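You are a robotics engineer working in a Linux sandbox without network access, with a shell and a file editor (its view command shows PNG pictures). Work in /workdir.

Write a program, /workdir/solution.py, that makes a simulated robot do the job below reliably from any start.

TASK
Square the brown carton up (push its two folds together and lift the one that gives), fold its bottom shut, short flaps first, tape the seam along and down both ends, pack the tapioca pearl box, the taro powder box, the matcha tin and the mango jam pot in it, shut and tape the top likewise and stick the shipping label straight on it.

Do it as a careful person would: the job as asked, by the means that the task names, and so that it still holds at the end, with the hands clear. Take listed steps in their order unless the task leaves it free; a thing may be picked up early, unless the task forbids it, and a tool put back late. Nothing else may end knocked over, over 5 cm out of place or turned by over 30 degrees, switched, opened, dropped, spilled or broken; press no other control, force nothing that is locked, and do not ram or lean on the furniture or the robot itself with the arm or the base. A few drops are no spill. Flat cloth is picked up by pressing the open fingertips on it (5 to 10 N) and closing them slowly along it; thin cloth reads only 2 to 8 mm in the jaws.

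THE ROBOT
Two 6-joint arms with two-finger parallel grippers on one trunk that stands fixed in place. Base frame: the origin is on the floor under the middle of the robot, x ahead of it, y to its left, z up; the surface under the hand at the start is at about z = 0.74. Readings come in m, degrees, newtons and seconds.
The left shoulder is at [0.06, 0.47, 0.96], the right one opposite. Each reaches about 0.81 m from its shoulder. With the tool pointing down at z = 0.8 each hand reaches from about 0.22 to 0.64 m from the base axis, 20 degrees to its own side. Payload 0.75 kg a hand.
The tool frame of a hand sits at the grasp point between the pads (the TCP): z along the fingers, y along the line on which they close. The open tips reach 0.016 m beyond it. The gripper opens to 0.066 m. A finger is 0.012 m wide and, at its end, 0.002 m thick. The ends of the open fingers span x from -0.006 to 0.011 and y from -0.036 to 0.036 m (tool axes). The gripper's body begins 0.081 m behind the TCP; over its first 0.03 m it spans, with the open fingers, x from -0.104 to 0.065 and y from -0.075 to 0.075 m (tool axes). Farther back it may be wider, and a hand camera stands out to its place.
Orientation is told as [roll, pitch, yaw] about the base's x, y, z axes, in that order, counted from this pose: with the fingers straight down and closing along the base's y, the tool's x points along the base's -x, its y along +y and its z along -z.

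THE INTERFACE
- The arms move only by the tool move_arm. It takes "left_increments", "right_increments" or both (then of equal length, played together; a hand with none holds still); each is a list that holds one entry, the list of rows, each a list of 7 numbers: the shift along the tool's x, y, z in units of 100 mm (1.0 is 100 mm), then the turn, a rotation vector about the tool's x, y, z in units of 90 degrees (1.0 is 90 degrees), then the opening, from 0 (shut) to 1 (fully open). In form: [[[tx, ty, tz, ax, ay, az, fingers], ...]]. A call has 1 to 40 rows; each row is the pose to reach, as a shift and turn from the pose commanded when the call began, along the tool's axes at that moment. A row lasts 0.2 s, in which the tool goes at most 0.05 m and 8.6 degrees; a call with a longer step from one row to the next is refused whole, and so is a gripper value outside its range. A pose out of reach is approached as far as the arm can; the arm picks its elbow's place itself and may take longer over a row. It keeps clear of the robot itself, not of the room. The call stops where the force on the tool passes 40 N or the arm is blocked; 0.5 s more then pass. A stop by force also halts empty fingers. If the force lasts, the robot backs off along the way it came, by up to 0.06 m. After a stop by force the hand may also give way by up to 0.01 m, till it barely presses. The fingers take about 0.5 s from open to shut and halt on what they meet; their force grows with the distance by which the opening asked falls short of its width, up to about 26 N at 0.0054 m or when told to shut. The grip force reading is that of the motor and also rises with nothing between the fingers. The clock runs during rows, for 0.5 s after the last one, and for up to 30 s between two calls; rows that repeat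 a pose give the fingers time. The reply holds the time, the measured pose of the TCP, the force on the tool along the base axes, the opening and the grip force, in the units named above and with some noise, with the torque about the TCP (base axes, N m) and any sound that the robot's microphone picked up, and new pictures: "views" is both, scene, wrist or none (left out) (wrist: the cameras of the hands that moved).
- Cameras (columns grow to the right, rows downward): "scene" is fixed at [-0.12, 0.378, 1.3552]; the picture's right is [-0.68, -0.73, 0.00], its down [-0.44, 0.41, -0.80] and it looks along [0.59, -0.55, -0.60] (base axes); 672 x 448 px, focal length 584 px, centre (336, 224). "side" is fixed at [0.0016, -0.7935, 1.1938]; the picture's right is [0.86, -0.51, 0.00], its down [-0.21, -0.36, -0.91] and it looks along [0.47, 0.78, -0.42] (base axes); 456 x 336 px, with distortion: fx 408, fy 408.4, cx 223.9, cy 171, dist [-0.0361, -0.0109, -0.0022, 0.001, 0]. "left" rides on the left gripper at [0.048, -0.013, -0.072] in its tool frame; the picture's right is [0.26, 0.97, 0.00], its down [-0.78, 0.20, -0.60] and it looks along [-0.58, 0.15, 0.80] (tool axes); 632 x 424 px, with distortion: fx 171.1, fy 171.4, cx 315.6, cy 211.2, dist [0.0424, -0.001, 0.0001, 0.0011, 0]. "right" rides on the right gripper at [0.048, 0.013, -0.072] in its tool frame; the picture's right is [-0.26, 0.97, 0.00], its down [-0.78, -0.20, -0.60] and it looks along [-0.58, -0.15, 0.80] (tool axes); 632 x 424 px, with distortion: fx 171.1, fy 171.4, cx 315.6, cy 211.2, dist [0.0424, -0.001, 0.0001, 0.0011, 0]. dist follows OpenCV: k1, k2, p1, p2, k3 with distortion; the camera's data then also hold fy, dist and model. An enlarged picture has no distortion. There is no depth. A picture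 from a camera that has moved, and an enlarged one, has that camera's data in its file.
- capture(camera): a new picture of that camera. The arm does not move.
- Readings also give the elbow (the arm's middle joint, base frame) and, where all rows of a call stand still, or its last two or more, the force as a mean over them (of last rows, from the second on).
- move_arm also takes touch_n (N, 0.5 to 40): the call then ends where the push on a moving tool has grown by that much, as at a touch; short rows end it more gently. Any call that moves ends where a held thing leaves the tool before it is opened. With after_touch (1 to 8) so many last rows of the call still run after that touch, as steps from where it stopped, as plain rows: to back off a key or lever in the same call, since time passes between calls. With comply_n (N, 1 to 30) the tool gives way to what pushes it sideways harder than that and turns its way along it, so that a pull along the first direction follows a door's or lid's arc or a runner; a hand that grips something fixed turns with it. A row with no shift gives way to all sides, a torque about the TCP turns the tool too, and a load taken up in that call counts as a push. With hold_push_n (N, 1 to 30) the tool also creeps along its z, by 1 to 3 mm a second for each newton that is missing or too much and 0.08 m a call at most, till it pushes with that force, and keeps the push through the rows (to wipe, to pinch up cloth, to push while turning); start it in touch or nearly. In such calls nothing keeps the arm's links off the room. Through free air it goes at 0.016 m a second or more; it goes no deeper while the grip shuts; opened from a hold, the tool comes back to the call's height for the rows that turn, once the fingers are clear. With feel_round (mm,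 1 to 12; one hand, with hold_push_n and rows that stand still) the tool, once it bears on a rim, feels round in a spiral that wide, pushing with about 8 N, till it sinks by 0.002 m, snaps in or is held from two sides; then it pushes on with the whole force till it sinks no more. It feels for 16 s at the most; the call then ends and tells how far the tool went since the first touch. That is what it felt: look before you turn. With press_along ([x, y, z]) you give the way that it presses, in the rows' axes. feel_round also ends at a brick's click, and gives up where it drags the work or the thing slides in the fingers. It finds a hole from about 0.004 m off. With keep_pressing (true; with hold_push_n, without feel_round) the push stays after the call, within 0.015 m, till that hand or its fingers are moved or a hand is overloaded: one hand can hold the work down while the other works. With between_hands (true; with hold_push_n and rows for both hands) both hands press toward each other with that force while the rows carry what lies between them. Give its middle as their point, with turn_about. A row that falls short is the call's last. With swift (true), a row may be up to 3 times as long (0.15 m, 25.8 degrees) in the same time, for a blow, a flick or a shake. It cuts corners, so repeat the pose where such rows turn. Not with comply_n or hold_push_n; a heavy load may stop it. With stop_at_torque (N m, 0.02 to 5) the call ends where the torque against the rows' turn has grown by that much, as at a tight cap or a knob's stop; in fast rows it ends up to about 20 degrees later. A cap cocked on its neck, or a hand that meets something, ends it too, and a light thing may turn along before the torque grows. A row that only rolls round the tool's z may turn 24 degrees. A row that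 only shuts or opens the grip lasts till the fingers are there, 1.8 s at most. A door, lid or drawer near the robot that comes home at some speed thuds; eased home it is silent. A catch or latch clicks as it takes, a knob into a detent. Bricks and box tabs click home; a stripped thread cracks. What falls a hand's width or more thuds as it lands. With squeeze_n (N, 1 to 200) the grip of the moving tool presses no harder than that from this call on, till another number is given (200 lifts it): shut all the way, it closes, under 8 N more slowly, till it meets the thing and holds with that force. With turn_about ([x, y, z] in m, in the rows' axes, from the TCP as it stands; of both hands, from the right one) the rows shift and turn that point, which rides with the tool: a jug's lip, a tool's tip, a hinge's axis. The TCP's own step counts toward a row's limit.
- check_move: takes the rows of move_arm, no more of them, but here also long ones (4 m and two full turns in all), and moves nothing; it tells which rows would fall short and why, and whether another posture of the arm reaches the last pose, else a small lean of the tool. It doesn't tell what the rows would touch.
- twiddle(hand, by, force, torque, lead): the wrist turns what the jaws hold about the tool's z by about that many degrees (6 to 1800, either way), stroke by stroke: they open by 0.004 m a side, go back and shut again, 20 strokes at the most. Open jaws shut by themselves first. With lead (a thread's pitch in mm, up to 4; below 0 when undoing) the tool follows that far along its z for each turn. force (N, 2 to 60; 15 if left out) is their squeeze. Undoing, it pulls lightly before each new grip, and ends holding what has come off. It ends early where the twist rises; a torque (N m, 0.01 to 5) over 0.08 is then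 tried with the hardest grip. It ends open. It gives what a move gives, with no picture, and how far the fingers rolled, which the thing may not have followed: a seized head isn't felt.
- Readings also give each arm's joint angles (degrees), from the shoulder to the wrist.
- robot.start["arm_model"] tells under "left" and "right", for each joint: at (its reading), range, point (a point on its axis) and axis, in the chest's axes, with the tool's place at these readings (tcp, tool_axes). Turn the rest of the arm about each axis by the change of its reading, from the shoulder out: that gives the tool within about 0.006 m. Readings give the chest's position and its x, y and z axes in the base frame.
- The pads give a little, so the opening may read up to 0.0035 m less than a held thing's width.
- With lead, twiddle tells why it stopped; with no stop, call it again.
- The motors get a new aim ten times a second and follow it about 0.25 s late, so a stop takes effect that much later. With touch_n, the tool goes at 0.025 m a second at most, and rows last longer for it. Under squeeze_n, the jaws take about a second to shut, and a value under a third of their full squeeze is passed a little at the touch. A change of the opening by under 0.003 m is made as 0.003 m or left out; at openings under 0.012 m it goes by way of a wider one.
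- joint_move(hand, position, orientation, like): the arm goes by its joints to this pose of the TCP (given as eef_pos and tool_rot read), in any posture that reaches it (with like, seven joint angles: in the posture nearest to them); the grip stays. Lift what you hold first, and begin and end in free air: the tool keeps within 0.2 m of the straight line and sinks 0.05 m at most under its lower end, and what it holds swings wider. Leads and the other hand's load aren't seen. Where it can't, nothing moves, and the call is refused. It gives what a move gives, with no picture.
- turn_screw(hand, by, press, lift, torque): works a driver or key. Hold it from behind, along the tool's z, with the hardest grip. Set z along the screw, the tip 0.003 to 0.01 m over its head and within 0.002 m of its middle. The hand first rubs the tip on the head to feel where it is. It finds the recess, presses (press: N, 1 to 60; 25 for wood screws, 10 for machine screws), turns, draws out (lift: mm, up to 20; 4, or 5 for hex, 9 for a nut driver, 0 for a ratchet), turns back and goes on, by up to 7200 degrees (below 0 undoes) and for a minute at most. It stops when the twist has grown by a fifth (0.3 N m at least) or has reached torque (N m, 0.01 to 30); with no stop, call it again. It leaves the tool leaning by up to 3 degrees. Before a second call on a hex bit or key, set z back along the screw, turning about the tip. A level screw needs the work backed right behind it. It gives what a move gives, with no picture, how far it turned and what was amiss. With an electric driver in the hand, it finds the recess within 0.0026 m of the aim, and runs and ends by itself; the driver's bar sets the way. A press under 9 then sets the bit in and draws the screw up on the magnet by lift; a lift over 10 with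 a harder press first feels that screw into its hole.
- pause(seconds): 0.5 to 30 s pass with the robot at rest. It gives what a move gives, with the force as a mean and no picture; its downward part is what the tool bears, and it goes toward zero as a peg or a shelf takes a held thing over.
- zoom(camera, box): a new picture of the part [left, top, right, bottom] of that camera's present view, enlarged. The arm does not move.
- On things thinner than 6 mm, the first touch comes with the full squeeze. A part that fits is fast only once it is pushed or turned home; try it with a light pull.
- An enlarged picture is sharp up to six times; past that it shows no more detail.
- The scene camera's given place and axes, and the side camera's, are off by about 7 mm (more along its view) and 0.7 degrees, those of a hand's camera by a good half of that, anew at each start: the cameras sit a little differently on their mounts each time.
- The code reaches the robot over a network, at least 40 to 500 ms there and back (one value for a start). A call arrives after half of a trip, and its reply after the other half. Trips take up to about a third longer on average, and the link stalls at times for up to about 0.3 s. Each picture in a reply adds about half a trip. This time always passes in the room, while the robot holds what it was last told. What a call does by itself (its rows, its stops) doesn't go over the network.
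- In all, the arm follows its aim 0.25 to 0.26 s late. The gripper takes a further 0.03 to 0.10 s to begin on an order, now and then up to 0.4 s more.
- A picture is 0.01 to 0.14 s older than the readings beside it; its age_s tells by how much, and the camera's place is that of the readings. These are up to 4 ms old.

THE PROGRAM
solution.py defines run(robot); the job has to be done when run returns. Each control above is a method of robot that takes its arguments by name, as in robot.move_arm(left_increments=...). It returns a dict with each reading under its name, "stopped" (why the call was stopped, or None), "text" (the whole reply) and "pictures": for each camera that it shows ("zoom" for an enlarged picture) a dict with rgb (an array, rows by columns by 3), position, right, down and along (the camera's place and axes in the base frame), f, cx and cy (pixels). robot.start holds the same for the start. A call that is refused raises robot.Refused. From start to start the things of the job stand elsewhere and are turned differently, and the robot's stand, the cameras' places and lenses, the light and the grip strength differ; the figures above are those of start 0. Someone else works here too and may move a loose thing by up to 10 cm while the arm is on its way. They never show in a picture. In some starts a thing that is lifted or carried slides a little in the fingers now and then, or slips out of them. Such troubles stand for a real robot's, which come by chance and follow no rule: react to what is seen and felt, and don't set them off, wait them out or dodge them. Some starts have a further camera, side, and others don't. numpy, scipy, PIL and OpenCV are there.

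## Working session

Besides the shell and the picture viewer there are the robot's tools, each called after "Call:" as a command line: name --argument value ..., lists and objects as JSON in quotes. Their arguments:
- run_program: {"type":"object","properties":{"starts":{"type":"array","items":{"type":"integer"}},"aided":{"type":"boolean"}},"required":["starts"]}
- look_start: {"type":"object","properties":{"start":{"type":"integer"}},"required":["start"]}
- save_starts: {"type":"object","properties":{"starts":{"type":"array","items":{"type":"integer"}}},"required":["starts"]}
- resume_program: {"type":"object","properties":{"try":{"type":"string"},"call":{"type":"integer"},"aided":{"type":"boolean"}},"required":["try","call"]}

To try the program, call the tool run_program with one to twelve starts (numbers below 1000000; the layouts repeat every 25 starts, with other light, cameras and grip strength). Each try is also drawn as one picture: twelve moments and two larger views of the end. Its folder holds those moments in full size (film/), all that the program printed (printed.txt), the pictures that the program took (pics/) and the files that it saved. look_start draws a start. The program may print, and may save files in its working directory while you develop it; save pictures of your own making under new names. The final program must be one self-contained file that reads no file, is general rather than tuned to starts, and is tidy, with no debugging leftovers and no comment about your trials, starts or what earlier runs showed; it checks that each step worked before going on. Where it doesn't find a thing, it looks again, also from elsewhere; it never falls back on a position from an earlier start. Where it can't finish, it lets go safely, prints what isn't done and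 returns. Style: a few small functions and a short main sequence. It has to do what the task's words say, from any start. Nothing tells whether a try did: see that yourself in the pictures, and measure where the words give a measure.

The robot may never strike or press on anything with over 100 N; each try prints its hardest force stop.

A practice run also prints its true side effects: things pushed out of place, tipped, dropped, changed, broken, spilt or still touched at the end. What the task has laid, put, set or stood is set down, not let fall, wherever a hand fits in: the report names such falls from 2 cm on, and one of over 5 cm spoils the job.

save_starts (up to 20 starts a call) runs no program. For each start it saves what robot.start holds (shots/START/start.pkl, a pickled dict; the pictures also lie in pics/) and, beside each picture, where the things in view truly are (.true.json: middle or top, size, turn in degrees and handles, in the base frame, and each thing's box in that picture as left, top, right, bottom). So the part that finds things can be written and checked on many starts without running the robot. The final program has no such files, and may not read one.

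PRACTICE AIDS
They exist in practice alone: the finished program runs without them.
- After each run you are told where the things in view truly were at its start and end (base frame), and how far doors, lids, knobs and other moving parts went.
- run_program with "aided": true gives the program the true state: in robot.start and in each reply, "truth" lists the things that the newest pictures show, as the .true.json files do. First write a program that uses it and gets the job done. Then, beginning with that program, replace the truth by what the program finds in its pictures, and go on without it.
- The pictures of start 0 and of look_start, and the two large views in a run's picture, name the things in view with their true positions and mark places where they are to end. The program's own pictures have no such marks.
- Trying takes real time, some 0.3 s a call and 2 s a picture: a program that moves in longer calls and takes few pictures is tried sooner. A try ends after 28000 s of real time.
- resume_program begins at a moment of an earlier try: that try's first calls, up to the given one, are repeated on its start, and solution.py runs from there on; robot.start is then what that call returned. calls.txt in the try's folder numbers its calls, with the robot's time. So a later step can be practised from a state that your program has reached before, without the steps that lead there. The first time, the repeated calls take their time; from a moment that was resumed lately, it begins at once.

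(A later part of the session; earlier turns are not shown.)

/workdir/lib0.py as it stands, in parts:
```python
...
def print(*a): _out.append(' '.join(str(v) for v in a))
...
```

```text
truly, at the start (base frame, m): brown carton middle [0.482, -0.193, 0.742], turned -65.0 degrees; tapioca pearl box middle [0.314, 0.137, 0.76], turned 133.0 degrees; brown carton inside top [0.442, -0.212, 0.828], turned -65.0 degrees; taro powder box middle [0.342, 0.005, 0.758], turned -86.0 degrees; matcha tin middle [0.445, 0.007, 0.76], turned 104.0 degrees; mango jam pot middle [0.442, 0.172, 0.76], turned -87.0 degrees; shipping label middle [0.602, 0.049, 0.815], turned -74.0 degrees; brown carton left bottom flap middle [0.386, -0.199, 0.749], turned to 0.0 degrees (shut 90.0, open 0.0); brown carton front bottom flap middle [0.397, -0.233, 0.742], turned to 0.0 degrees (shut 90.0, open 0.0); brown carton left wall middle [0.468, -0.162, 0.749], turned to 2.0 degrees (shut 90.0, open 0.0); brown carton left top flap middle [0.55, -0.124, 0.749], turned to 0.0 degrees (shut 90.0, open 0.0); brown carton back bottom flap middle [0.468, -0.387, 0.752], turned to 0.0 degrees (shut 90.0, open 0.0); brown carton front top flap middle [0.568, -0.154, 0.742], turned to 0.0 degrees (shut 90.0, open 0.0); brown carton back wall middle [0.553, -0.348, 0.752], turned to 178.0 degrees (shut 90.0, open 0.0); brown carton right bottom flap middle [0.486, -0.417, 0.745], turned to -0.0 degrees (shut 90.0, open 0.0); brown carton back top flap middle [0.638, -0.309, 0.752], turned to 0.0 degrees (shut 90.0, open 0.0)
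truly, at the end (base frame, m): brown carton middle [0.393, -0.085, 0.792], turned -38.0 degrees; tapioca pearl box middle [0.414, -0.155, 0.767], turned -41.0 degrees; brown carton inside top [0.34, -0.154, 0.748], turned -38.0 degrees; taro powder box middle [0.323, -0.092, 0.765], turned 141.0 degrees; matcha tin middle [0.359, -0.216, 0.768], turned 69.0 degrees; mango jam pot middle [0.272, -0.148, 0.768], turned 7.0 degrees; shipping label middle [0.366, -0.118, 0.845], turned -130.0 degrees; brown carton right top flap middle [0.403, -0.203, 0.839], turned to 90.0 degrees (shut 90.0, open 0.0); brown carton back top flap middle [0.315, -0.19, 0.843], turned to 90.0 degrees (shut 90.0, open 0.0); brown carton right wall middle [0.437, -0.229, 0.792], turned to 89.0 degrees (shut 90.0, open 0.0); brown carton back wall middle [0.289, -0.224, 0.792], turned to 91.0 degrees (shut 90.0, open 0.0); brown carton front top flap middle [0.367, -0.119, 0.843], turned to 90.3 degrees (shut 90.0, open 0.0); red tape gun middle [0.538, -0.548, 0.769], turned 14.0 degrees; brown carton left top flap middle [0.279, -0.106, 0.839], turned to 90.0 degrees (shut 90.0, open 0.0); brown carton back bottom flap middle [0.315, -0.19, 0.742], turned to 90.0 degrees (shut 90.0, open 0.0); label feeder middle [0.626, 0.057, 0.777], turned -74.0 degrees
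truly, parts that move: brown carton left bottom flap turns from 90 (shut) to 0 (open) degrees: 0 at the start, -0.2 to 141.1 on the way, 89.7 at the end; brown carton front bottom flap turns from 90 (shut) to 0 (open) degrees: 0 at the start, -7 to 90.5 on the way, 90 at the end; brown carton left wall turns from 90 (shut) to 0 (open) degrees: 2 at the start, 2 to 135 on the way, 89 at the end; brown carton left top flap turns from 90 (shut) to 0 (open) degrees: 0 at the start, -0.6 to 125.5 on the way, 90 at the end; brown carton back bottom flap turns from 90 (shut) to 0 (open) degrees: 0 at the start, -4.5 to 90.5 on the way, 90 at the end; brown carton front top flap turns from 90 (shut) to 0 (open) degrees: 0 at the start, -5.6 to 90.3 on the way, 90.3 at the end; brown carton back wall turns from 90 (shut) to 0 (open) degrees: 178 at the start, 45 to 178 on the way, 91 at the end; brown carton right bottom flap turns from 90 (shut) to 0 (open) degrees: -0 at the start, -1.8 to 139 on the way, 89.7 at the end
Trying again: an arm was stopped.
Trying again: the taro powder box is not where it was.
The carton is packed, taped and labelled.

start 622: the program ran to its end; ended at 1482 s after 661 calls; force stops 0; side effects: none; picture: runs/134_start622/film.png
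truly, at the start (base frame, m): tapioca pearl box middle [0.356, 0.035, 0.76], turned 12.0 degrees; brown carton inside top [0.352, -0.142, 0.828], turned -96.0 degrees; taro powder box middle [0.436, 0.19, 0.758], turned -64.0 degrees; matcha tin middle [0.462, 0.051, 0.76], turned 48.0 degrees; mango jam pot middle [0.586, 0.244, 0.76], turned 141.0 degrees; shipping label middle [0.596, 0.035, 0.815], turned -107.0 degrees; brown carton left wall middle [0.4, -0.112, 0.749], turned to 2.0 degrees (shut 90.0, open 0.0); brown carton left bottom flap middle [0.311, -0.102, 0.749], turned to 0.0 degrees (shut 90.0, open 0.0); brown carton front bottom flap middle [0.303, -0.137, 0.742], turned to 0.0 degrees (shut 90.0, open 0.0); brown carton left top flap middle [0.49, -0.121, 0.749], turned to 0.0 degrees (shut 90.0, open 0.0); brown carton back wall middle [0.378, -0.316, 0.752], turned to 178.0 degrees (shut 90.0, open 0.0); brown carton front top flap middle [0.49, -0.157, 0.742], turned to 0.0 degrees (shut 90.0, open 0.0); brown carton back bottom flap middle [0.285, -0.305, 0.752], turned to 0.0 degrees (shut 90.0, open 0.0); brown carton back top flap middle [0.471, -0.326, 0.752], turned to 0.0 degrees (shut 90.0, open 0.0); water globe middle [0.36, 0.79, 0.789], turned -90.0 degrees; brown carton right wall middle [0.374, -0.351, 0.745], turned to 2.0 degrees (shut 90.0, open 0.0)
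truly, at the end (base frame, m): brown carton middle [0.406, -0.082, 0.792], turned -42.0 degrees; tapioca pearl box middle [0.418, -0.153, 0.767], turned -42.0 degrees; brown carton inside top [0.348, -0.146, 0.748], turned -42.0 degrees; taro powder box middle [0.337, -0.075, 0.765], turned -34.0 degrees; matcha tin middle [0.364, -0.212, 0.768], turned 35.0 degrees; mango jam pot middle [0.281, -0.135, 0.768], turned -69.0 degrees; shipping label middle [0.376, -0.117, 0.845], turned -132.0 degrees; brown carton right top flap middle [0.407, -0.199, 0.839], turned to 90.0 degrees (shut 90.0, open 0.0); red tape gun middle [0.433, -0.533, 0.769], turned 9.0 degrees; brown carton back top flap middle [0.319, -0.179, 0.843], turned to 90.1 degrees (shut 90.0, open 0.0); brown carton right wall middle [0.439, -0.228, 0.792], turned to 89.9 degrees (shut 90.0, open 0.0); brown carton back wall middle [0.29, -0.211, 0.792], turned to 90.1 degrees (shut 90.0, open 0.0); brown carton front top flap middle [0.377, -0.114, 0.843], turned to 90.3 degrees (shut 90.0, open 0.0); brown carton left top flap middle [0.289, -0.094, 0.839], turned to 90.0 degrees (shut 90.0, open 0.0); brown carton back bottom flap middle [0.319, -0.179, 0.742], turned to 90.0 degrees (shut 90.0, open 0.0); brown carton left wall middle [0.257, -0.066, 0.792], turned to 89.9 degrees (shut 90.0, open 0.0)
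truly, parts that move: brown carton left wall turns from 90 (shut) to 0 (open) degrees: 2 at the start, 2 to 135 on the way, 89.9 at the end; brown carton left bottom flap turns from 90 (shut) to 0 (open) degrees: 0 at the start, 0 to 140.6 on the way, 89.7 at the end; brown carton front bottom flap turns from 90 (shut) to 0 (open) degrees: 0 at the start, -7.7 to 90.5 on the way, 90 at the end; brown carton left top flap turns from 90 (shut) to 0 (open) degrees: 0 at the start, -1.1 to 125.6 on the way, 90 at the end; brown carton back wall turns from 90 (shut) to 0 (open) degrees: 178 at the start, 45 to 178 on the way, 90.1 at the end; brown carton front top flap turns from 90 (shut) to 0 (open) degrees: 0 at the start, -4.9 to 90.3 on the way, 90.3 at the end; brown carton back bottom flap turns from 90 (shut) to 0 (open) degrees: 0 at the start, -4.3 to 90.5 on the way, 90 at the end; brown carton back top flap turns from 90 (shut) to 0 (open) degrees: 0 at the start, -3.7 to 90.3 on the way, 90.1 at the end
The carton is packed, taped and labelled.

start 623: the program ran to its end; ended at 1584 s after 713 calls; force stops 0; side effects: none; picture: runs/134_start623/film.png
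truly, at the start (base frame, m): brown carton middle [0.417, -0.135, 0.742], turned -77.0 degrees; tapioca pearl box middle [0.376, 0.078, 0.76], turned -114.0 degrees; brown carton inside top [0.374, -0.145, 0.828], turned -77.0 degrees; taro powder box middle [0.374, 0.218, 0.758], turned 95.0 degrees; matcha tin middle [0.482, 0.099, 0.76], turned -141.0 degrees; mango jam pot middle [0.487, 0.215, 0.76], turned -33.0 degrees; shipping label middle [0.619, 0.131, 0.815], turned -66.0 degrees; brown carton left bottom flap middle [0.321, -0.121, 0.749], turned to 0.0 degrees (shut 90.0, open 0.0); brown carton left wall middle [0.409, -0.101, 0.749], turned to 2.0 degrees (shut 90.0, open 0.0); brown carton front bottom flap middle [0.326, -0.156, 0.742], turned to 0.0 degrees (shut 90.0, open 0.0); brown carton left top flap middle [0.496, -0.08, 0.749], turned to 0.0 degrees (shut 90.0, open 0.0); brown carton front top flap middle [0.508, -0.113, 0.742], turned to 0.0 degrees (shut 90.0, open 0.0); brown carton back bottom flap middle [0.365, -0.322, 0.752], turned to 0.0 degrees (shut 90.0, open 0.0); brown carton back wall middle [0.456, -0.3, 0.752], turned to 178.0 degrees (shut 90.0, open 0.0); brown carton right bottom flap middle [0.377, -0.355, 0.745], turned to -0.0 degrees (shut 90.0, open 0.0); brown carton back top flap middle [0.548, -0.278, 0.752], turned to 0.0 degrees (shut 90.0, open 0.0)
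truly, at the end (base frame, m): brown carton middle [0.402, -0.075, 0.792], turned -35.0 degrees; tapioca pearl box middle [0.426, -0.149, 0.767], turned 142.0 degrees; brown carton inside top [0.351, -0.146, 0.748], turned -35.0 degrees; taro powder box middle [0.332, -0.082, 0.765], turned 144.0 degrees; matcha tin middle [0.374, -0.211, 0.768], turned 133.0 degrees; mango jam pot middle [0.284, -0.142, 0.768], turned 79.0 degrees; shipping label middle [0.375, -0.113, 0.845], turned -127.0 degrees; red tape gun middle [0.434, -0.495, 0.769], turned 1.0 degrees; brown carton right top flap middle [0.416, -0.192, 0.839], turned to 90.0 degrees (shut 90.0, open 0.0); brown carton back top flap middle [0.326, -0.182, 0.843], turned to 90.0 degrees (shut 90.0, open 0.0); brown carton back wall middle [0.301, -0.217, 0.792], turned to 90.2 degrees (shut 90.0, open 0.0); brown carton right wall middle [0.451, -0.217, 0.792], turned to 89.8 degrees (shut 90.0, open 0.0); brown carton front top flap middle [0.377, -0.111, 0.843], turned to 90.3 degrees (shut 90.0, open 0.0); brown carton left top flap middle [0.287, -0.101, 0.839], turned to 90.0 degrees (shut 90.0, open 0.0); brown carton right bottom flap middle [0.416, -0.192, 0.745], turned to 89.7 degrees (shut 90.0, open 0.0); brown carton back bottom flap middle [0.326, -0.182, 0.742], turned to 90.0 degrees (shut 90.0, open 0.0)
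truly, parts that move: brown carton left bottom flap turns from 90 (shut) to 0 (open) degrees: 0 at the start, -0.6 to 140.7 on the way, 89.7 at the end; brown carton left wall turns from 90 (shut) to 0 (open) degrees: 2 at the start, 2 to 135 on the way, 89.8 at the end; brown carton front bottom flap turns from 90 (shut) to 0 (open) degrees: 0 at the start, -8.7 to 90.5 on the way, 90 at the end; brown carton left top flap turns from 90 (shut) to 0 (open) degrees: 0 at the start, 0 to 125.5 on the way, 90 at the end; brown carton front top flap turns from 90 (shut) to 0 (open) degrees: 0 at the start, -4 to 90.3 on the way, 90.3 at the end; brown carton back bottom flap turns from 90 (shut) to 0 (open) degrees: 0 at the start, -4.4 to 90.5 on the way, 90 at the end; brown carton back wall turns from 90 (shut) to 0 (open) degrees: 178 at the start, 45 to 178 on the way, 90.2 at the end; brown carton right bottom flap turns from 90 (shut) to 0 (open) degrees: -0 at the start, -0 to 138.5 on the way, 89.7 at the end
Trying again: an arm was stopped.
The carton is packed, taped and labelled.

start 624: the program ran to its end; ended at 1501 s after 662 calls; force stops 0; side effects: none; picture: runs/134_start624/film.png
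truly, at the start (base frame, m): brown carton middle [0.44, -0.205, 0.742], turned -90.0 degrees; tapioca pearl box middle [0.331, -0.011, 0.76], turned -105.0 degrees; brown carton inside top [0.395, -0.205, 0.828], turned -90.0 degrees; taro powder box middle [0.446, 0.188, 0.758], turned 58.0 degrees; matcha tin middle [0.437, 0.039, 0.76], turned -176.0 degrees; mango jam pot middle [0.632, -0.094, 0.76], turned -115.0 degrees; shipping label middle [0.605, 0.04, 0.815], turned -90.0 degrees; brown carton back bottom flap middle [0.346, -0.375, 0.752], turned to 0.0 degrees (shut 90.0, open 0.0); brown carton front bottom flap middle [0.346, -0.205, 0.742], turned to 0.0 degrees (shut 90.0, open 0.0); brown carton back wall middle [0.44, -0.375, 0.752], turned to 178.0 degrees (shut 90.0, open 0.0); brown carton left bottom flap middle [0.35, -0.17, 0.749], turned to 0.0 degrees (shut 90.0, open 0.0); brown carton right bottom flap middle [0.35, -0.41, 0.745], turned to -0.0 degrees (shut 90.0, open 0.0); brown carton left wall middle [0.44, -0.17, 0.749], turned to 2.0 degrees (shut 90.0, open 0.0); brown carton right wall middle [0.44, -0.41, 0.745], turned to 2.0 degrees (shut 90.0, open 0.0); brown carton back top flap middle [0.534, -0.375, 0.752], turned to 0.0 degrees (shut 90.0, open 0.0); brown carton front top flap middle [0.534, -0.205, 0.742], turned to 0.0 degrees (shut 90.0, open 0.0)
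truly, at the end (base frame, m): brown carton middle [0.404, -0.088, 0.792], turned -37.0 degrees; tapioca pearl box middle [0.422, -0.159, 0.767], turned -38.0 degrees; brown carton inside top [0.351, -0.157, 0.748], turned -37.0 degrees; taro powder box middle [0.331, -0.088, 0.765], turned 142.0 degrees; matcha tin middle [0.37, -0.219, 0.768], turned 116.0 degrees; mango jam pot middle [0.282, -0.149, 0.768], turned -51.0 degrees; shipping label middle [0.375, -0.125, 0.845], turned -131.0 degrees; brown carton right top flap middle [0.413, -0.204, 0.839], turned to 90.0 degrees (shut 90.0, open 0.0); brown carton back top flap middle [0.323, -0.19, 0.843], turned to 90.0 degrees (shut 90.0, open 0.0); brown carton back wall middle [0.297, -0.225, 0.792], turned to 89.6 degrees (shut 90.0, open 0.0); brown carton right wall middle [0.447, -0.23, 0.792], turned to 90.4 degrees (shut 90.0, open 0.0); brown carton front top flap middle [0.378, -0.122, 0.843], turned to 90.3 degrees (shut 90.0, open 0.0); red tape gun middle [0.467, -0.625, 0.769], turned 0.0 degrees; brown carton right bottom flap middle [0.413, -0.204, 0.745], turned to 89.7 degrees (shut 90.0, open 0.0); brown carton left top flap middle [0.288, -0.109, 0.839], turned to 90.0 degrees (shut 90.0, open 0.0); brown carton back bottom flap middle [0.323, -0.19, 0.742], turned to 90.0 degrees (shut 90.0, open 0.0)
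truly, parts that move: brown carton back bottom flap turns from 90 (shut) to 0 (open) degrees: 0 at the start, -4.3 to 90.4 on the way, 90 at the end; brown carton front bottom flap turns from 90 (shut) to 0 (open) degrees: 0 at the start, -6.9 to 90.4 on the way, 90 at the end; brown carton back wall turns from 90 (shut) to 0 (open) degrees: 178 at the start, 45 to 178 on the way, 89.6 at the end; brown carton left bottom flap turns from 90 (shut) to 0 (open) degrees: 0 at the start, -0.4 to 137.9 on the way, 89.7 at the end; brown carton right bottom flap turns from 90 (shut) to 0 (open) degrees: -0 at the start, -0 to 138.5 on the way, 89.7 at the end; brown carton left wall turns from 90 (shut) to 0 (open) degrees: 2 at the start, 2 to 135 on the way, 90.4 at the end; brown carton right wall turns from 90 (shut) to 0 (open) degrees: 2 at the start, 2 to 135 on the way, 90.4 at the end; brown carton back top flap turns from 90 (shut) to 0 (open) degrees: 0 at the start, -3.4 to 90.3 on the way, 90 at the end
The carton is packed, taped and labelled.
```

```bash
cd /workdir; cat tools/ends.py; python3 tools/ends.py tmp/e134.png $(cd runs; ls -d 134_*)
```

```text
# ends.py OUT RUN... : for each run, the bottom seam, far wall, near wall and top, from the program's own pictures
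exec(open('/workdir/tools/dev.py').read())
import os
from PIL import Image
sys.path.insert(0,'/workdir/tools'); from mont import mont
def pics(run):
    fs=sorted(glob.glob(f'/workdir/runs/{run}/pics/*.png'),key=lambda f:int(os.path.basename(f).split('_')[0]))
    return [f for f in fs if f.endswith(('left.png','right.png')) and '/000_' not in f]
def cam(f):
    c=json.load(open(f.replace('.png','.json')))
    for k in('position','right','down','along'): c[k]=np.array(c[k])
    return c
def virtual(f,target,half,size=240):
    c=loadpic(f); d=target-c['position']; a=unit(d); r=unit(np.cross(a,Z)); u=np.cross(a,r)
    g=np.linspace(-half,half,size); P=target+g[None,:,None]*r+g[:,None,None]*u*.8
    im=cv2.remap(c['rgb'],project(c,P).astype(np.float32),None,cv2.INTER_CUBIC); im=cv2.resize(im,(size,int(size*.8)))
    k=200/max(60,np.percentile(im,97)); return np.clip(im*k,0,255).astype(np.uint8)
def best(fs,target,normal):
    def merit(f):
        c=cam(f); d=c['position']-target; u,v=project(c,target)
        if not(30<u<600 and 20<v<400) or -d@c['along']<=0: return -1
        patch=cv2.imread(f)[int(v)-8:int(v)+9,int(u)-8:int(u)+9].astype(float)
        return unit(d)@normal/np.linalg.norm(d)**.7*(patch[...,2]>patch[...,0]*1.25).mean()
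    return max(fs,key=merit)
ims=[];labs=[]
for run in sys.argv[2:]:
    fs=pics(run); c=Place((.345,-.15,TABLE),-39)
    # the pictures taken with the gun in the hand mark the two tapings
    gun=[k for k,f in enumerate(fs) if 'right' in f and cam(f)['position'][2]>1.0 and np.linalg.norm(cam(f)['position'][:2]-(.53,-.3))<.1]
    after=fs[gun[-1]+1:]; first=fs[gun[0]+1:gun[0]+7]
    for name,ff,t,n,h in(('bottom',first,WORK.at(0,0,.19),Z,.17),('far',after,c.at(.12,0,.055),c.axes@X,.11),('near',after,c.at(-.12,0,.055),-c.axes@X,.11),('top',fs[-4:],c.at(0,0,.105),Z,.16)):
        ims.append(virtual(best(ff,t,n),t,h)); labs.append(run[9:]+' '+name)
mont(ims,sys.argv[1],4 if len(ims)<=20 else 8,1.0 if len(ims)>20 else 1.3,labs)
```

View /workdir/tmp/e134.png

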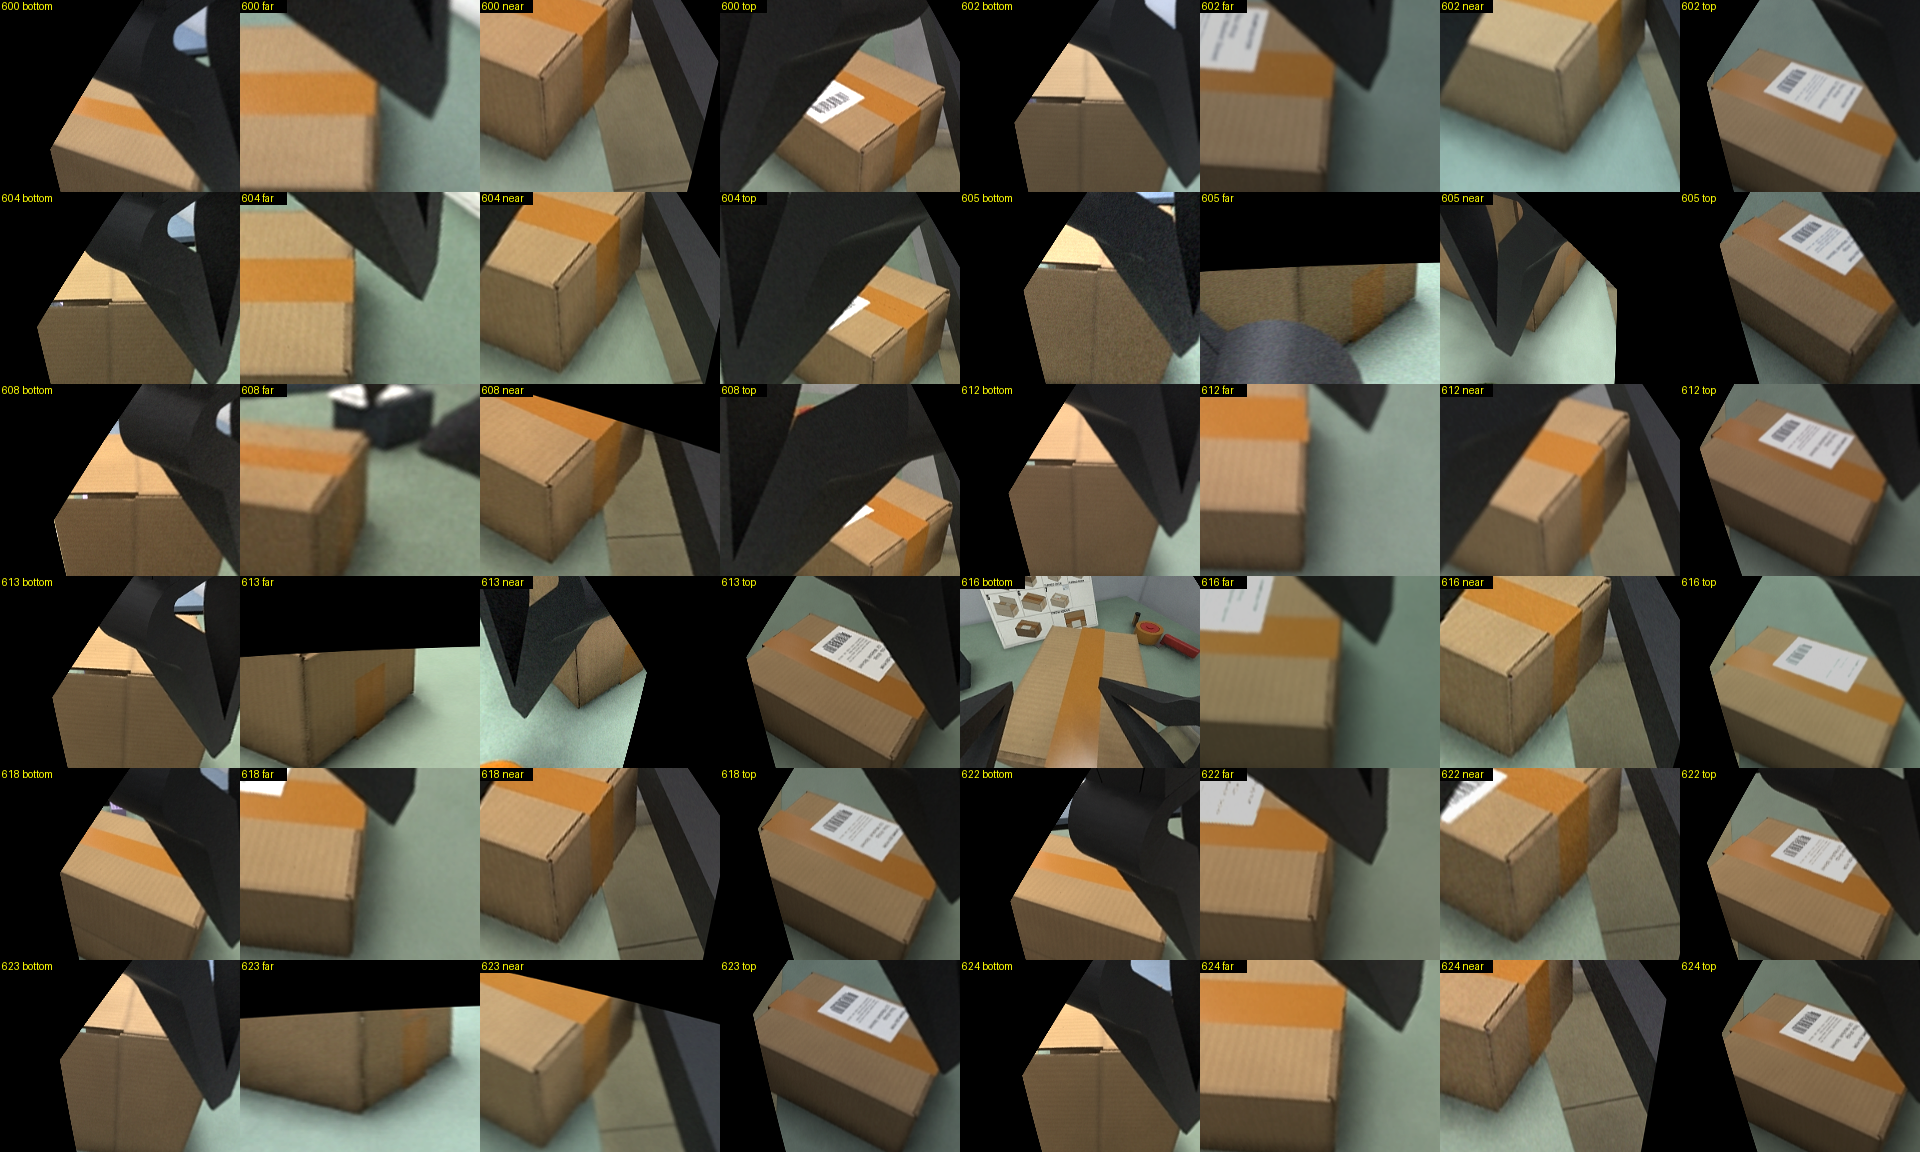

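```bash
cd /workdir && for s in 608 612 616 618 623; do echo "== $s"; grep -v -E "^[0-9]+ [0-9.]+ s (move_arm|pause|capture)$" runs/134_start$s/calls.txt | head; done; for d in runs/134_*; do echo -n "$d $(tail -1 $d/calls.txt); "; done; ls runs/134_start608
```

```text
== 608
452 1015.0 s joint_move
461 1035.7 s joint_move
662 1488.6 s joint_move
690 1563.9 s joint_move
== 612
423 970.4 s joint_move
451 1042.7 s joint_move
== 616
273 700.1 s joint_move
298 776.3 s joint_move
== 618
271 596.5 s joint_move
310 681.7 s joint_move
== 623
588 1284.0 s joint_move
616 1356.7 s joint_move
runs/134_start600 664 1698.4 s capture; runs/134_start602 636 1453.2 s capture; runs/134_start604 652 1588.8 s capture; runs/134_start605 649 1457.0 s capture; runs/134_start608 764 1723.0 s capture; runs/134_start612 784 1796.3 s capture; runs/134_start613 635 1540.0 s capture; runs/134_start616 696 1718.2 s capture; runs/134_start618 771 1627.1 s capture; runs/134_start622 661 1482.3 s capture; runs/134_start623 713 1583.5 s capture; runs/134_start624 662 1500.5 s capture; calls.txt
film
film.png
pics
printed.txt
solution.py
```

```bash
cd /workdir && python3 - <<'E'
for s,js in {608:(452,662),612:(423,),616:(273,),618:(271,),623:(588,)}.items():
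    L=[l.split() for l in open(f'runs/134_start{s}/calls.txt') if l[0].isdigit()]
    T={int(l[0]):(float(l[1]),l[3]) for l in L}
    for j in js: print(s,' '.join(f'{k}:{T[k][1][:3]}{T[k][0]-T[k-1][0]:.1f}' for k in range(j-18,j+6)))
E
cat > /tmp/why.py <<'E'
def run(robot):
    print(robot.start['stopped'], '| widths', robot.start['left_width'], robot.start['right_width'], robot.start['left_eef_pos'], robot.start['right_eef_pos'])
E
```

```text
608 434:mov3.3 435:mov0.8 436:pau1.2 437:cap0.1 438:mov1.1 439:mov4.6 440:pau1.2 441:cap0.1 442:pau1.3 443:cap0.1 444:mov1.1 445:mov7.9 446:pau1.2 447:cap0.2 448:mov1.0 449:mov1.6 450:mov1.6 451:mov1.4 452:joi0.9 453:mov7.1 454:mov4.7 455:mov1.4 456:mov1.1 457:mov3.3
608 644:mov8.5 645:mov1.7 646:mov1.5 647:mov0.8 648:mov0.9 649:mov1.7 650:mov2.3 651:mov3.3 652:mov1.6 653:mov9.0 654:mov3.5 655:mov1.6 656:mov1.5 657:mov1.6 658:mov2.1 659:mov0.8 660:mov1.7 661:mov0.9 662:joi0.8 663:mov5.9 664:pau1.1 665:cap0.2 666:mov4.1 667:pau1.1
612 405:pau1.2 406:cap0.2 407:pau1.4 408:cap0.2 409:mov2.8 410:mov4.3 411:pau1.2 412:cap0.2 413:mov1.1 414:mov1.7 415:mov1.6 416:mov1.7 417:mov1.4 418:mov1.5 419:mov0.9 420:mov0.9 421:mov1.5 422:mov1.7 423:joi1.0 424:mov4.4 425:pau1.2 426:cap0.2 427:mov3.9 428:pau1.2
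616 255:mov1.5 256:mov8.5 257:mov1.9 258:mov1.6 259:mov1.1 260:mov1.1 261:mov1.9 262:mov2.4 263:mov3.3 264:mov2.1 265:mov9.5 266:mov3.5 267:mov1.1 268:mov1.7 269:mov1.1 270:mov1.1 271:mov1.9 272:mov1.1 273:joi1.1 274:mov5.6 275:pau1.4 276:cap0.3 277:mov4.2 278:pau1.3
618 253:mov0.9 254:mov1.0 255:mov1.4 256:mov3.2 257:pau1.0 258:cap0.1 259:mov2.2 260:pau1.0 261:cap0.1 262:mov6.8 263:pau1.1 264:cap0.0 265:mov2.4 266:mov1.0 267:mov2.7 268:mov1.2 269:mov1.5 270:mov1.2 271:joi0.8 272:mov6.2 273:pau1.1 274:cap0.0 275:mov3.1 276:pau1.0
623 570:mov3.2 571:mov1.2 572:mov8.5 573:mov1.6 574:mov1.4 575:mov0.9 576:mov0.8 577:mov1.6 578:mov2.2 579:mov3.3 580:mov1.6 581:mov9.2 582:mov0.8 583:mov1.6 584:mov0.8 585:mov0.9 586:mov1.4 587:mov0.8 588:joi0.9 589:mov5.6 590:pau1.1 591:cap0.1 592:mov3.8 593:pau1.1
```

```bash
cd /workdir && cat > solution.py <<'E'
def run(robot):
    s=robot.start
    print(s['stopped'], '| widths', s['left_width'], s['right_width'], s['left_eef_pos'], s['right_eef_pos'], s['right_wrist_force'], [l for l in s['text'].splitlines() if l.startswith('heard')])
    for c in ('scene','left','right'): robot.capture(camera=c)
E
```

```text
(no output)
```

Call:
resume_program --try "134_start616" --call 266 --aided true

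```text
start 616: the program ran to its end; ended at 693 s after 3 calls; force stops 0; side effects: none; picture: runs/135_start616/film.png
truly, at the start (base frame, m): tapioca pearl box middle [0.352, 0.228, 0.76], turned 178.0 degrees; brown carton inside top [0.395, -0.105, 0.828], turned -90.0 degrees; taro powder box middle [0.408, 0.086, 0.758], turned -107.0 degrees; matcha tin middle [0.305, 0.124, 0.76], turned 27.0 degrees; mango jam pot middle [0.485, 0.246, 0.76], turned -111.0 degrees; shipping label middle [0.605, 0.14, 0.815], turned -90.0 degrees; brown carton front bottom flap middle [0.346, -0.105, 0.742], turned to 0.0 degrees (shut 90.0, open 0.0); brown carton left bottom flap middle [0.35, -0.07, 0.749], turned to 0.0 degrees (shut 90.0, open 0.0); brown carton back bottom flap middle [0.346, -0.275, 0.752], turned to 0.0 degrees (shut 90.0, open 0.0); brown carton left wall middle [0.44, -0.07, 0.749], turned to 2.0 degrees (shut 90.0, open 0.0); brown carton back wall middle [0.44, -0.275, 0.752], turned to 178.0 degrees (shut 90.0, open 0.0); water globe middle [0.36, 0.84, 0.789], turned -90.0 degrees; brown carton left top flap middle [0.53, -0.07, 0.749], turned to 0.0 degrees (shut 90.0, open 0.0); brown carton front top flap middle [0.534, -0.105, 0.742], turned to 0.0 degrees (shut 90.0, open 0.0); brown carton back top flap middle [0.534, -0.275, 0.752], turned to 0.0 degrees (shut 90.0, open 0.0); coffee cylinder middle [0.34, 0.955, 0.787], turned -90.0 degrees
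truly, at the end (base frame, m): brown carton middle [0.399, -0.094, 0.876], turned 144.0 degrees; tapioca pearl box middle [0.352, 0.228, 0.76], turned 178.0 degrees; brown carton inside top [0.349, -0.164, 0.921], turned 144.0 degrees; taro powder box middle [0.408, 0.086, 0.758], turned -107.0 degrees; matcha tin middle [0.305, 0.124, 0.76], turned 27.0 degrees; mango jam pot middle [0.485, 0.246, 0.76], turned -111.0 degrees; shipping label middle [0.605, 0.14, 0.815], turned -90.0 degrees; brown carton front bottom flap middle [0.374, -0.129, 0.927], turned to 90.4 degrees (shut 90.0, open 0.0); brown carton right bottom flap middle [0.285, -0.118, 0.922], turned to 91.8 degrees (shut 90.0, open 0.0); brown carton left bottom flap middle [0.412, -0.211, 0.922], turned to 91.6 degrees (shut 90.0, open 0.0); brown carton back bottom flap middle [0.323, -0.2, 0.927], turned to 90.3 degrees (shut 90.0, open 0.0); brown carton right wall middle [0.25, -0.093, 0.876], turned to 90.1 degrees (shut 90.0, open 0.0); brown carton left wall middle [0.447, -0.236, 0.876], turned to 90.1 degrees (shut 90.0, open 0.0); red tape gun middle [0.516, -0.597, 0.769], turned 10.0 degrees; brown carton back wall middle [0.298, -0.235, 0.876], turned to 89.9 degrees (shut 90.0, open 0.0); brown carton front top flap middle [0.399, -0.095, 0.783], turned to 1.4 degrees (shut 90.0, open 0.0)
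truly, parts that move: brown carton front bottom flap turns from 90 (shut) to 0 (open) degrees: 0 at the start, -7.1 to 90.5 on the way, 90.4 at the end; brown carton left bottom flap turns from 90 (shut) to 0 (open) degrees: 0 at the start, 0 to 140.8 on the way, 91.6 at the end; brown carton back bottom flap turns from 90 (shut) to 0 (open) degrees: 0 at the start, -4.7 to 90.5 on the way, 90.3 at the end; brown carton left wall turns from 90 (shut) to 0 (open) degrees: 2 at the start, 2 to 135 on the way, 90.1 at the end; brown carton back wall turns from 90 (shut) to 0 (open) degrees: 178 at the start, 45 to 178 on the way, 89.9 at the end; brown carton left top flap turns from 90 (shut) to 0 (open) degrees: 0 at the start, 0 to 0 on the way, 0 at the end; brown carton front top flap turns from 90 (shut) to 0 (open) degrees: 0 at the start, -1.3 to 3.3 on the way, 1.4 at the end; brown carton back top flap turns from 90 (shut) to 0 (open) degrees: 0 at the start, -2.1 to 3.2 on the way, -0.1 at the end
stopped in row 14 (right hand): the held thing left the tool; the commanded pose is now the measured one | widths 0.0661 0.0 [0.3896, -0.102, 1.0027] [0.4618, -0.588, 0.9493] [1.0, 0.4, 2.2] ['heard: thud']
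```

Call:
resume_program --try "134_start623" --call 581 --aided true

```text
start 623: the program ran to its end; ended at 1277 s after 3 calls; force stops 0; side effects: none; picture: runs/136_start623/film.png
truly, at the start (base frame, m): brown carton middle [0.417, -0.135, 0.742], turned -77.0 degrees; tapioca pearl box middle [0.376, 0.078, 0.76], turned -114.0 degrees; brown carton inside top [0.374, -0.145, 0.828], turned -77.0 degrees; taro powder box middle [0.374, 0.218, 0.758], turned 95.0 degrees; matcha tin middle [0.482, 0.099, 0.76], turned -141.0 degrees; mango jam pot middle [0.487, 0.215, 0.76], turned -33.0 degrees; shipping label middle [0.619, 0.131, 0.815], turned -66.0 degrees; brown carton left bottom flap middle [0.321, -0.121, 0.749], turned to 0.0 degrees (shut 90.0, open 0.0); brown carton left wall middle [0.409, -0.101, 0.749], turned to 2.0 degrees (shut 90.0, open 0.0); brown carton front bottom flap middle [0.326, -0.156, 0.742], turned to 0.0 degrees (shut 90.0, open 0.0); brown carton left top flap middle [0.496, -0.08, 0.749], turned to 0.0 degrees (shut 90.0, open 0.0); brown carton front top flap middle [0.508, -0.113, 0.742], turned to 0.0 degrees (shut 90.0, open 0.0); brown carton back bottom flap middle [0.365, -0.322, 0.752], turned to 0.0 degrees (shut 90.0, open 0.0); brown carton back wall middle [0.456, -0.3, 0.752], turned to 178.0 degrees (shut 90.0, open 0.0); brown carton right bottom flap middle [0.377, -0.355, 0.745], turned to -0.0 degrees (shut 90.0, open 0.0); brown carton back top flap middle [0.548, -0.278, 0.752], turned to 0.0 degrees (shut 90.0, open 0.0)
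truly, at the end (base frame, m): brown carton middle [0.389, -0.093, 0.792], turned -38.0 degrees; tapioca pearl box middle [0.41, -0.168, 0.767], turned 140.0 degrees; brown carton inside top [0.336, -0.162, 0.748], turned -38.0 degrees; taro powder box middle [0.319, -0.096, 0.765], turned 142.0 degrees; matcha tin middle [0.355, -0.227, 0.768], turned 131.0 degrees; mango jam pot middle [0.268, -0.155, 0.768], turned 77.0 degrees; shipping label middle [0.619, 0.131, 0.815], turned -66.0 degrees; brown carton front top flap middle [0.362, -0.127, 0.843], turned to 90.3 degrees (shut 90.0, open 0.0); brown carton left top flap middle [0.274, -0.114, 0.839], turned to 90.0 degrees (shut 90.0, open 0.0); brown carton right top flap middle [0.398, -0.21, 0.839], turned to 90.0 degrees (shut 90.0, open 0.0); brown carton back top flap middle [0.309, -0.196, 0.843], turned to 90.1 degrees (shut 90.0, open 0.0); brown carton front bottom flap middle [0.362, -0.127, 0.742], turned to 90.0 degrees (shut 90.0, open 0.0); brown carton left wall middle [0.239, -0.087, 0.792], turned to 89.8 degrees (shut 90.0, open 0.0); brown carton right wall middle [0.432, -0.236, 0.792], turned to 89.8 degrees (shut 90.0, open 0.0); brown carton left bottom flap middle [0.274, -0.114, 0.745], turned to 89.8 degrees (shut 90.0, open 0.0); brown carton back wall middle [0.283, -0.23, 0.792], turned to 90.2 degrees (shut 90.0, open 0.0)
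truly, parts that move: brown carton left bottom flap turns from 90 (shut) to 0 (open) degrees: 0 at the start, -0.6 to 140.7 on the way, 89.8 at the end; brown carton left wall turns from 90 (shut) to 0 (open) degrees: 2 at the start, 2 to 135 on the way, 89.8 at the end; brown carton front bottom flap turns from 90 (shut) to 0 (open) degrees: 0 at the start, -8.7 to 90.5 on the way, 90 at the end; brown carton left top flap turns from 90 (shut) to 0 (open) degrees: 0 at the start, 0 to 125.5 on the way, 90 at the end; brown carton front top flap turns from 90 (shut) to 0 (open) degrees: 0 at the start, -4 to 90.3 on the way, 90.3 at the end; brown carton back bottom flap turns from 90 (shut) to 0 (open) degrees: 0 at the start, -4.4 to 90.5 on the way, 90 at the end; brown carton back wall turns from 90 (shut) to 0 (open) degrees: 178 at the start, 45 to 178 on the way, 90.2 at the end; brown carton right bottom flap turns from 90 (shut) to 0 (open) degrees: -0 at the start, -0 to 138.5 on the way, 89.8 at the end
stopped in row 37 (right hand): the held thing left the tool; the commanded pose is now the measured one | widths 0.066 0.0 [0.3736, -0.1, 0.9098] [0.5101, -0.5167, 1.0109] [-0.7, 0.1, -0.6] ['heard: thud']
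```

Call:
resume_program --try "134_start608" --call 655 --aided true

```text
start 608: the program ran to its end; ended at 1480 s after 3 calls; force stops 0; side effects: none; picture: runs/137_start608/film.png
truly, at the start (base frame, m): brown carton middle [0.518, -0.235, 0.742], turned -94.0 degrees; tapioca pearl box middle [0.445, 0.026, 0.76], turned 143.0 degrees; brown carton inside top [0.474, -0.231, 0.828], turned -94.0 degrees; taro powder box middle [0.309, 0.053, 0.758], turned -179.0 degrees; matcha tin middle [0.618, -0.057, 0.76], turned -35.0 degrees; mango jam pot middle [0.396, 0.203, 0.76], turned -12.0 degrees; shipping label middle [0.601, 0.072, 0.815], turned -69.0 degrees; brown carton front bottom flap middle [0.425, -0.227, 0.742], turned to 0.0 degrees (shut 90.0, open 0.0); brown carton left bottom flap middle [0.431, -0.193, 0.749], turned to 0.0 degrees (shut 90.0, open 0.0); brown carton back bottom flap middle [0.412, -0.397, 0.752], turned to 0.0 degrees (shut 90.0, open 0.0); brown carton left wall middle [0.521, -0.2, 0.749], turned to 2.0 degrees (shut 90.0, open 0.0); brown carton right bottom flap middle [0.413, -0.432, 0.745], turned to -0.0 degrees (shut 90.0, open 0.0); brown carton back wall middle [0.505, -0.404, 0.752], turned to 178.0 degrees (shut 90.0, open 0.0); brown carton left top flap middle [0.611, -0.206, 0.749], turned to 0.0 degrees (shut 90.0, open 0.0); brown carton front top flap middle [0.612, -0.242, 0.742], turned to 0.0 degrees (shut 90.0, open 0.0); label feeder middle [0.625, 0.082, 0.777], turned -69.0 degrees
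truly, at the end (base frame, m): brown carton middle [0.391, -0.097, 0.792], turned -37.0 degrees; tapioca pearl box middle [0.412, -0.169, 0.767], turned 143.0 degrees; brown carton inside top [0.338, -0.166, 0.748], turned -37.0 degrees; taro powder box middle [0.32, -0.097, 0.765], turned -33.0 degrees; matcha tin middle [0.359, -0.231, 0.768], turned -146.0 degrees; mango jam pot middle [0.273, -0.16, 0.768], turned 160.0 degrees; shipping label middle [0.601, 0.072, 0.815], turned -69.0 degrees; red tape gun middle [0.445, -0.635, 0.769], turned -4.0 degrees; brown carton front top flap middle [0.364, -0.132, 0.843], turned to 90.3 degrees (shut 90.0, open 0.0); brown carton left top flap middle [0.276, -0.119, 0.839], turned to 90.0 degrees (shut 90.0, open 0.0); brown carton right top flap middle [0.401, -0.214, 0.839], turned to 90.0 degrees (shut 90.0, open 0.0); brown carton back top flap middle [0.313, -0.202, 0.843], turned to 90.1 degrees (shut 90.0, open 0.0); brown carton front bottom flap middle [0.364, -0.132, 0.742], turned to 90.0 degrees (shut 90.0, open 0.0); brown carton left wall middle [0.241, -0.093, 0.792], turned to 89.6 degrees (shut 90.0, open 0.0); brown carton right wall middle [0.436, -0.24, 0.792], turned to 89.6 degrees (shut 90.0, open 0.0); brown carton left bottom flap middle [0.276, -0.119, 0.745], turned to 89.7 degrees (shut 90.0, open 0.0)
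truly, parts that move: brown carton front bottom flap turns from 90 (shut) to 0 (open) degrees: 0 at the start, -6.8 to 90.5 on the way, 90 at the end; brown carton left bottom flap turns from 90 (shut) to 0 (open) degrees: 0 at the start, -0.4 to 141.4 on the way, 89.7 at the end; brown carton back bottom flap turns from 90 (shut) to 0 (open) degrees: 0 at the start, -4.1 to 90.6 on the way, 90 at the end; brown carton left wall turns from 90 (shut) to 0 (open) degrees: 2 at the start, 2 to 135 on the way, 89.6 at the end; brown carton right bottom flap turns from 90 (shut) to 0 (open) degrees: -0 at the start, -0.7 to 141.1 on the way, 89.8 at the end; brown carton back wall turns from 90 (shut) to 0 (open) degrees: 178 at the start, 45 to 178 on the way, 90.4 at the end; brown carton left top flap turns from 90 (shut) to 0 (open) degrees: 0 at the start, 0 to 125.5 on the way, 90 at the end; brown carton front top flap turns from 90 (shut) to 0 (open) degrees: 0 at the start, -6.4 to 90.3 on the way, 90.3 at the end
stopped in row 6 (right hand): the held thing left the tool; the commanded pose is now the measured one | widths 0.0659 0.0 [0.3666, -0.1098, 0.9077] [0.4101, -0.6336, 0.8196] [0.1, 0.3, 1.2] []
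```

```bash
cd /workdir && cp old/final_v4.py /tmp/final_v4.py; grep -h "STOP" runs/1[0-3]*/out.txt | grep "held thing" | sed -E 's/.*< //' | sort | uniq -c | sort -rn | head -20; grep -l "held thing" runs/1[0-3]*/out.txt | tr '\n' ' '; ls runs/1[0-3]*/out.txt | wc -l
```

```text
      4 attempt seal attempt take_gun move
      4 attempt pack put travel move
      3 pack shift put travel move
      3 <module> run main drop_on_way move
      2 seal attempt take_gun travel move
      2 run main drop travel move
      2 pack fetch shift put move
      2 pack fetch pick go move
      2 _run_code <module> run main move
      1 main steps attempt put_gun_down move
      1 main attempt slide_gun turn_gun_over move
      1 fetch shift put travel move
      1 fetch shift pick go move
      1 bring_in_reach shift pick go move
      1 attempt return_gun put_gun_down travel move
      1 attempt rest_gun put_gun_down travel move
runs/101_start0/out.txt runs/102_start12/out.txt runs/102_start3/out.txt runs/104_start19/out.txt runs/106_start102/out.txt runs/106_start104/out.txt runs/106_start113/out.txt runs/107_start102/out.txt runs/109_start213/out.txt runs/109_start310/out.txt runs/109_start312/out.txt runs/109_start320/out.txt runs/112_start1/out.txt runs/114_start12/out.txt runs/114_start310/out.txt runs/114_start7/out.txt runs/116_start7/out.txt runs/117_start2/out.txt runs/117_start3/out.txt runs/118_start24/out.txt runs/118_start3/out.txt runs/118_start7/out.txt runs/119_start3/out.txt runs/120_start14/out.txt runs/120_start2/out.txt runs/122_start414/out.txt 111
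```

Call:
resume_program --try "134_start616" --call 265 --aided true

```text
start 616: the program ran to its end; ended at 689 s after 3 calls; force stops 0; side effects: parcel gun is still touched; picture: runs/138_start616/film.png
truly, at the start (base frame, m): tapioca pearl box middle [0.352, 0.228, 0.76], turned 178.0 degrees; brown carton inside top [0.395, -0.105, 0.828], turned -90.0 degrees; taro powder box middle [0.408, 0.086, 0.758], turned -107.0 degrees; matcha tin middle [0.305, 0.124, 0.76], turned 27.0 degrees; mango jam pot middle [0.485, 0.246, 0.76], turned -111.0 degrees; shipping label middle [0.605, 0.14, 0.815], turned -90.0 degrees; brown carton front bottom flap middle [0.346, -0.105, 0.742], turned to 0.0 degrees (shut 90.0, open 0.0); brown carton left bottom flap middle [0.35, -0.07, 0.749], turned to 0.0 degrees (shut 90.0, open 0.0); brown carton back bottom flap middle [0.346, -0.275, 0.752], turned to 0.0 degrees (shut 90.0, open 0.0); brown carton left wall middle [0.44, -0.07, 0.749], turned to 2.0 degrees (shut 90.0, open 0.0); brown carton back wall middle [0.44, -0.275, 0.752], turned to 178.0 degrees (shut 90.0, open 0.0); water globe middle [0.36, 0.84, 0.789], turned -90.0 degrees; brown carton left top flap middle [0.53, -0.07, 0.749], turned to 0.0 degrees (shut 90.0, open 0.0); brown carton front top flap middle [0.534, -0.105, 0.742], turned to 0.0 degrees (shut 90.0, open 0.0); brown carton back top flap middle [0.534, -0.275, 0.752], turned to 0.0 degrees (shut 90.0, open 0.0); coffee cylinder middle [0.34, 0.955, 0.787], turned -90.0 degrees
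truly, at the end (base frame, m): brown carton middle [0.399, -0.094, 0.876], turned 144.0 degrees; tapioca pearl box middle [0.352, 0.228, 0.76], turned 178.0 degrees; brown carton inside top [0.349, -0.164, 0.921], turned 144.0 degrees; taro powder box middle [0.408, 0.086, 0.758], turned -107.0 degrees; matcha tin middle [0.305, 0.124, 0.76], turned 27.0 degrees; mango jam pot middle [0.485, 0.246, 0.76], turned -111.0 degrees; shipping label middle [0.605, 0.14, 0.815], turned -90.0 degrees; red tape gun middle [0.475, -0.382, 1.093], turned 72.0 degrees; brown carton front bottom flap middle [0.374, -0.129, 0.927], turned to 90.4 degrees (shut 90.0, open 0.0); brown carton right bottom flap middle [0.285, -0.118, 0.922], turned to 91.8 degrees (shut 90.0, open 0.0); brown carton left bottom flap middle [0.412, -0.211, 0.922], turned to 91.6 degrees (shut 90.0, open 0.0); brown carton back bottom flap middle [0.323, -0.2, 0.927], turned to 90.3 degrees (shut 90.0, open 0.0); brown carton right wall middle [0.25, -0.093, 0.876], turned to 90.1 degrees (shut 90.0, open 0.0); brown carton left wall middle [0.447, -0.236, 0.876], turned to 90.1 degrees (shut 90.0, open 0.0); brown carton back wall middle [0.298, -0.235, 0.876], turned to 89.9 degrees (shut 90.0, open 0.0); brown carton front top flap middle [0.399, -0.095, 0.783], turned to 1.4 degrees (shut 90.0, open 0.0)
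truly, parts that move: brown carton front bottom flap turns from 90 (shut) to 0 (open) degrees: 0 at the start, -7.1 to 90.5 on the way, 90.4 at the end; brown carton left bottom flap turns from 90 (shut) to 0 (open) degrees: 0 at the start, 0 to 140.8 on the way, 91.6 at the end; brown carton back bottom flap turns from 90 (shut) to 0 (open) degrees: 0 at the start, -4.7 to 90.5 on the way, 90.3 at the end; brown carton left wall turns from 90 (shut) to 0 (open) degrees: 2 at the start, 2 to 135 on the way, 90.1 at the end; brown carton back wall turns from 90 (shut) to 0 (open) degrees: 178 at the start, 45 to 178 on the way, 89.9 at the end; brown carton left top flap turns from 90 (shut) to 0 (open) degrees: 0 at the start, 0 to 0 on the way, 0 at the end; brown carton front top flap turns from 90 (shut) to 0 (open) degrees: 0 at the start, -1.3 to 3.3 on the way, 1.4 at the end; brown carton back top flap turns from 90 (shut) to 0 (open) degrees: 0 at the start, -2.1 to 3.2 on the way, -0.1 at the end
None | widths 0.0661 0.0217 [0.3895, -0.102, 1.0014] [0.4712, -0.4244, 1.1209] [0.8, 0.5, -1.4] []
```

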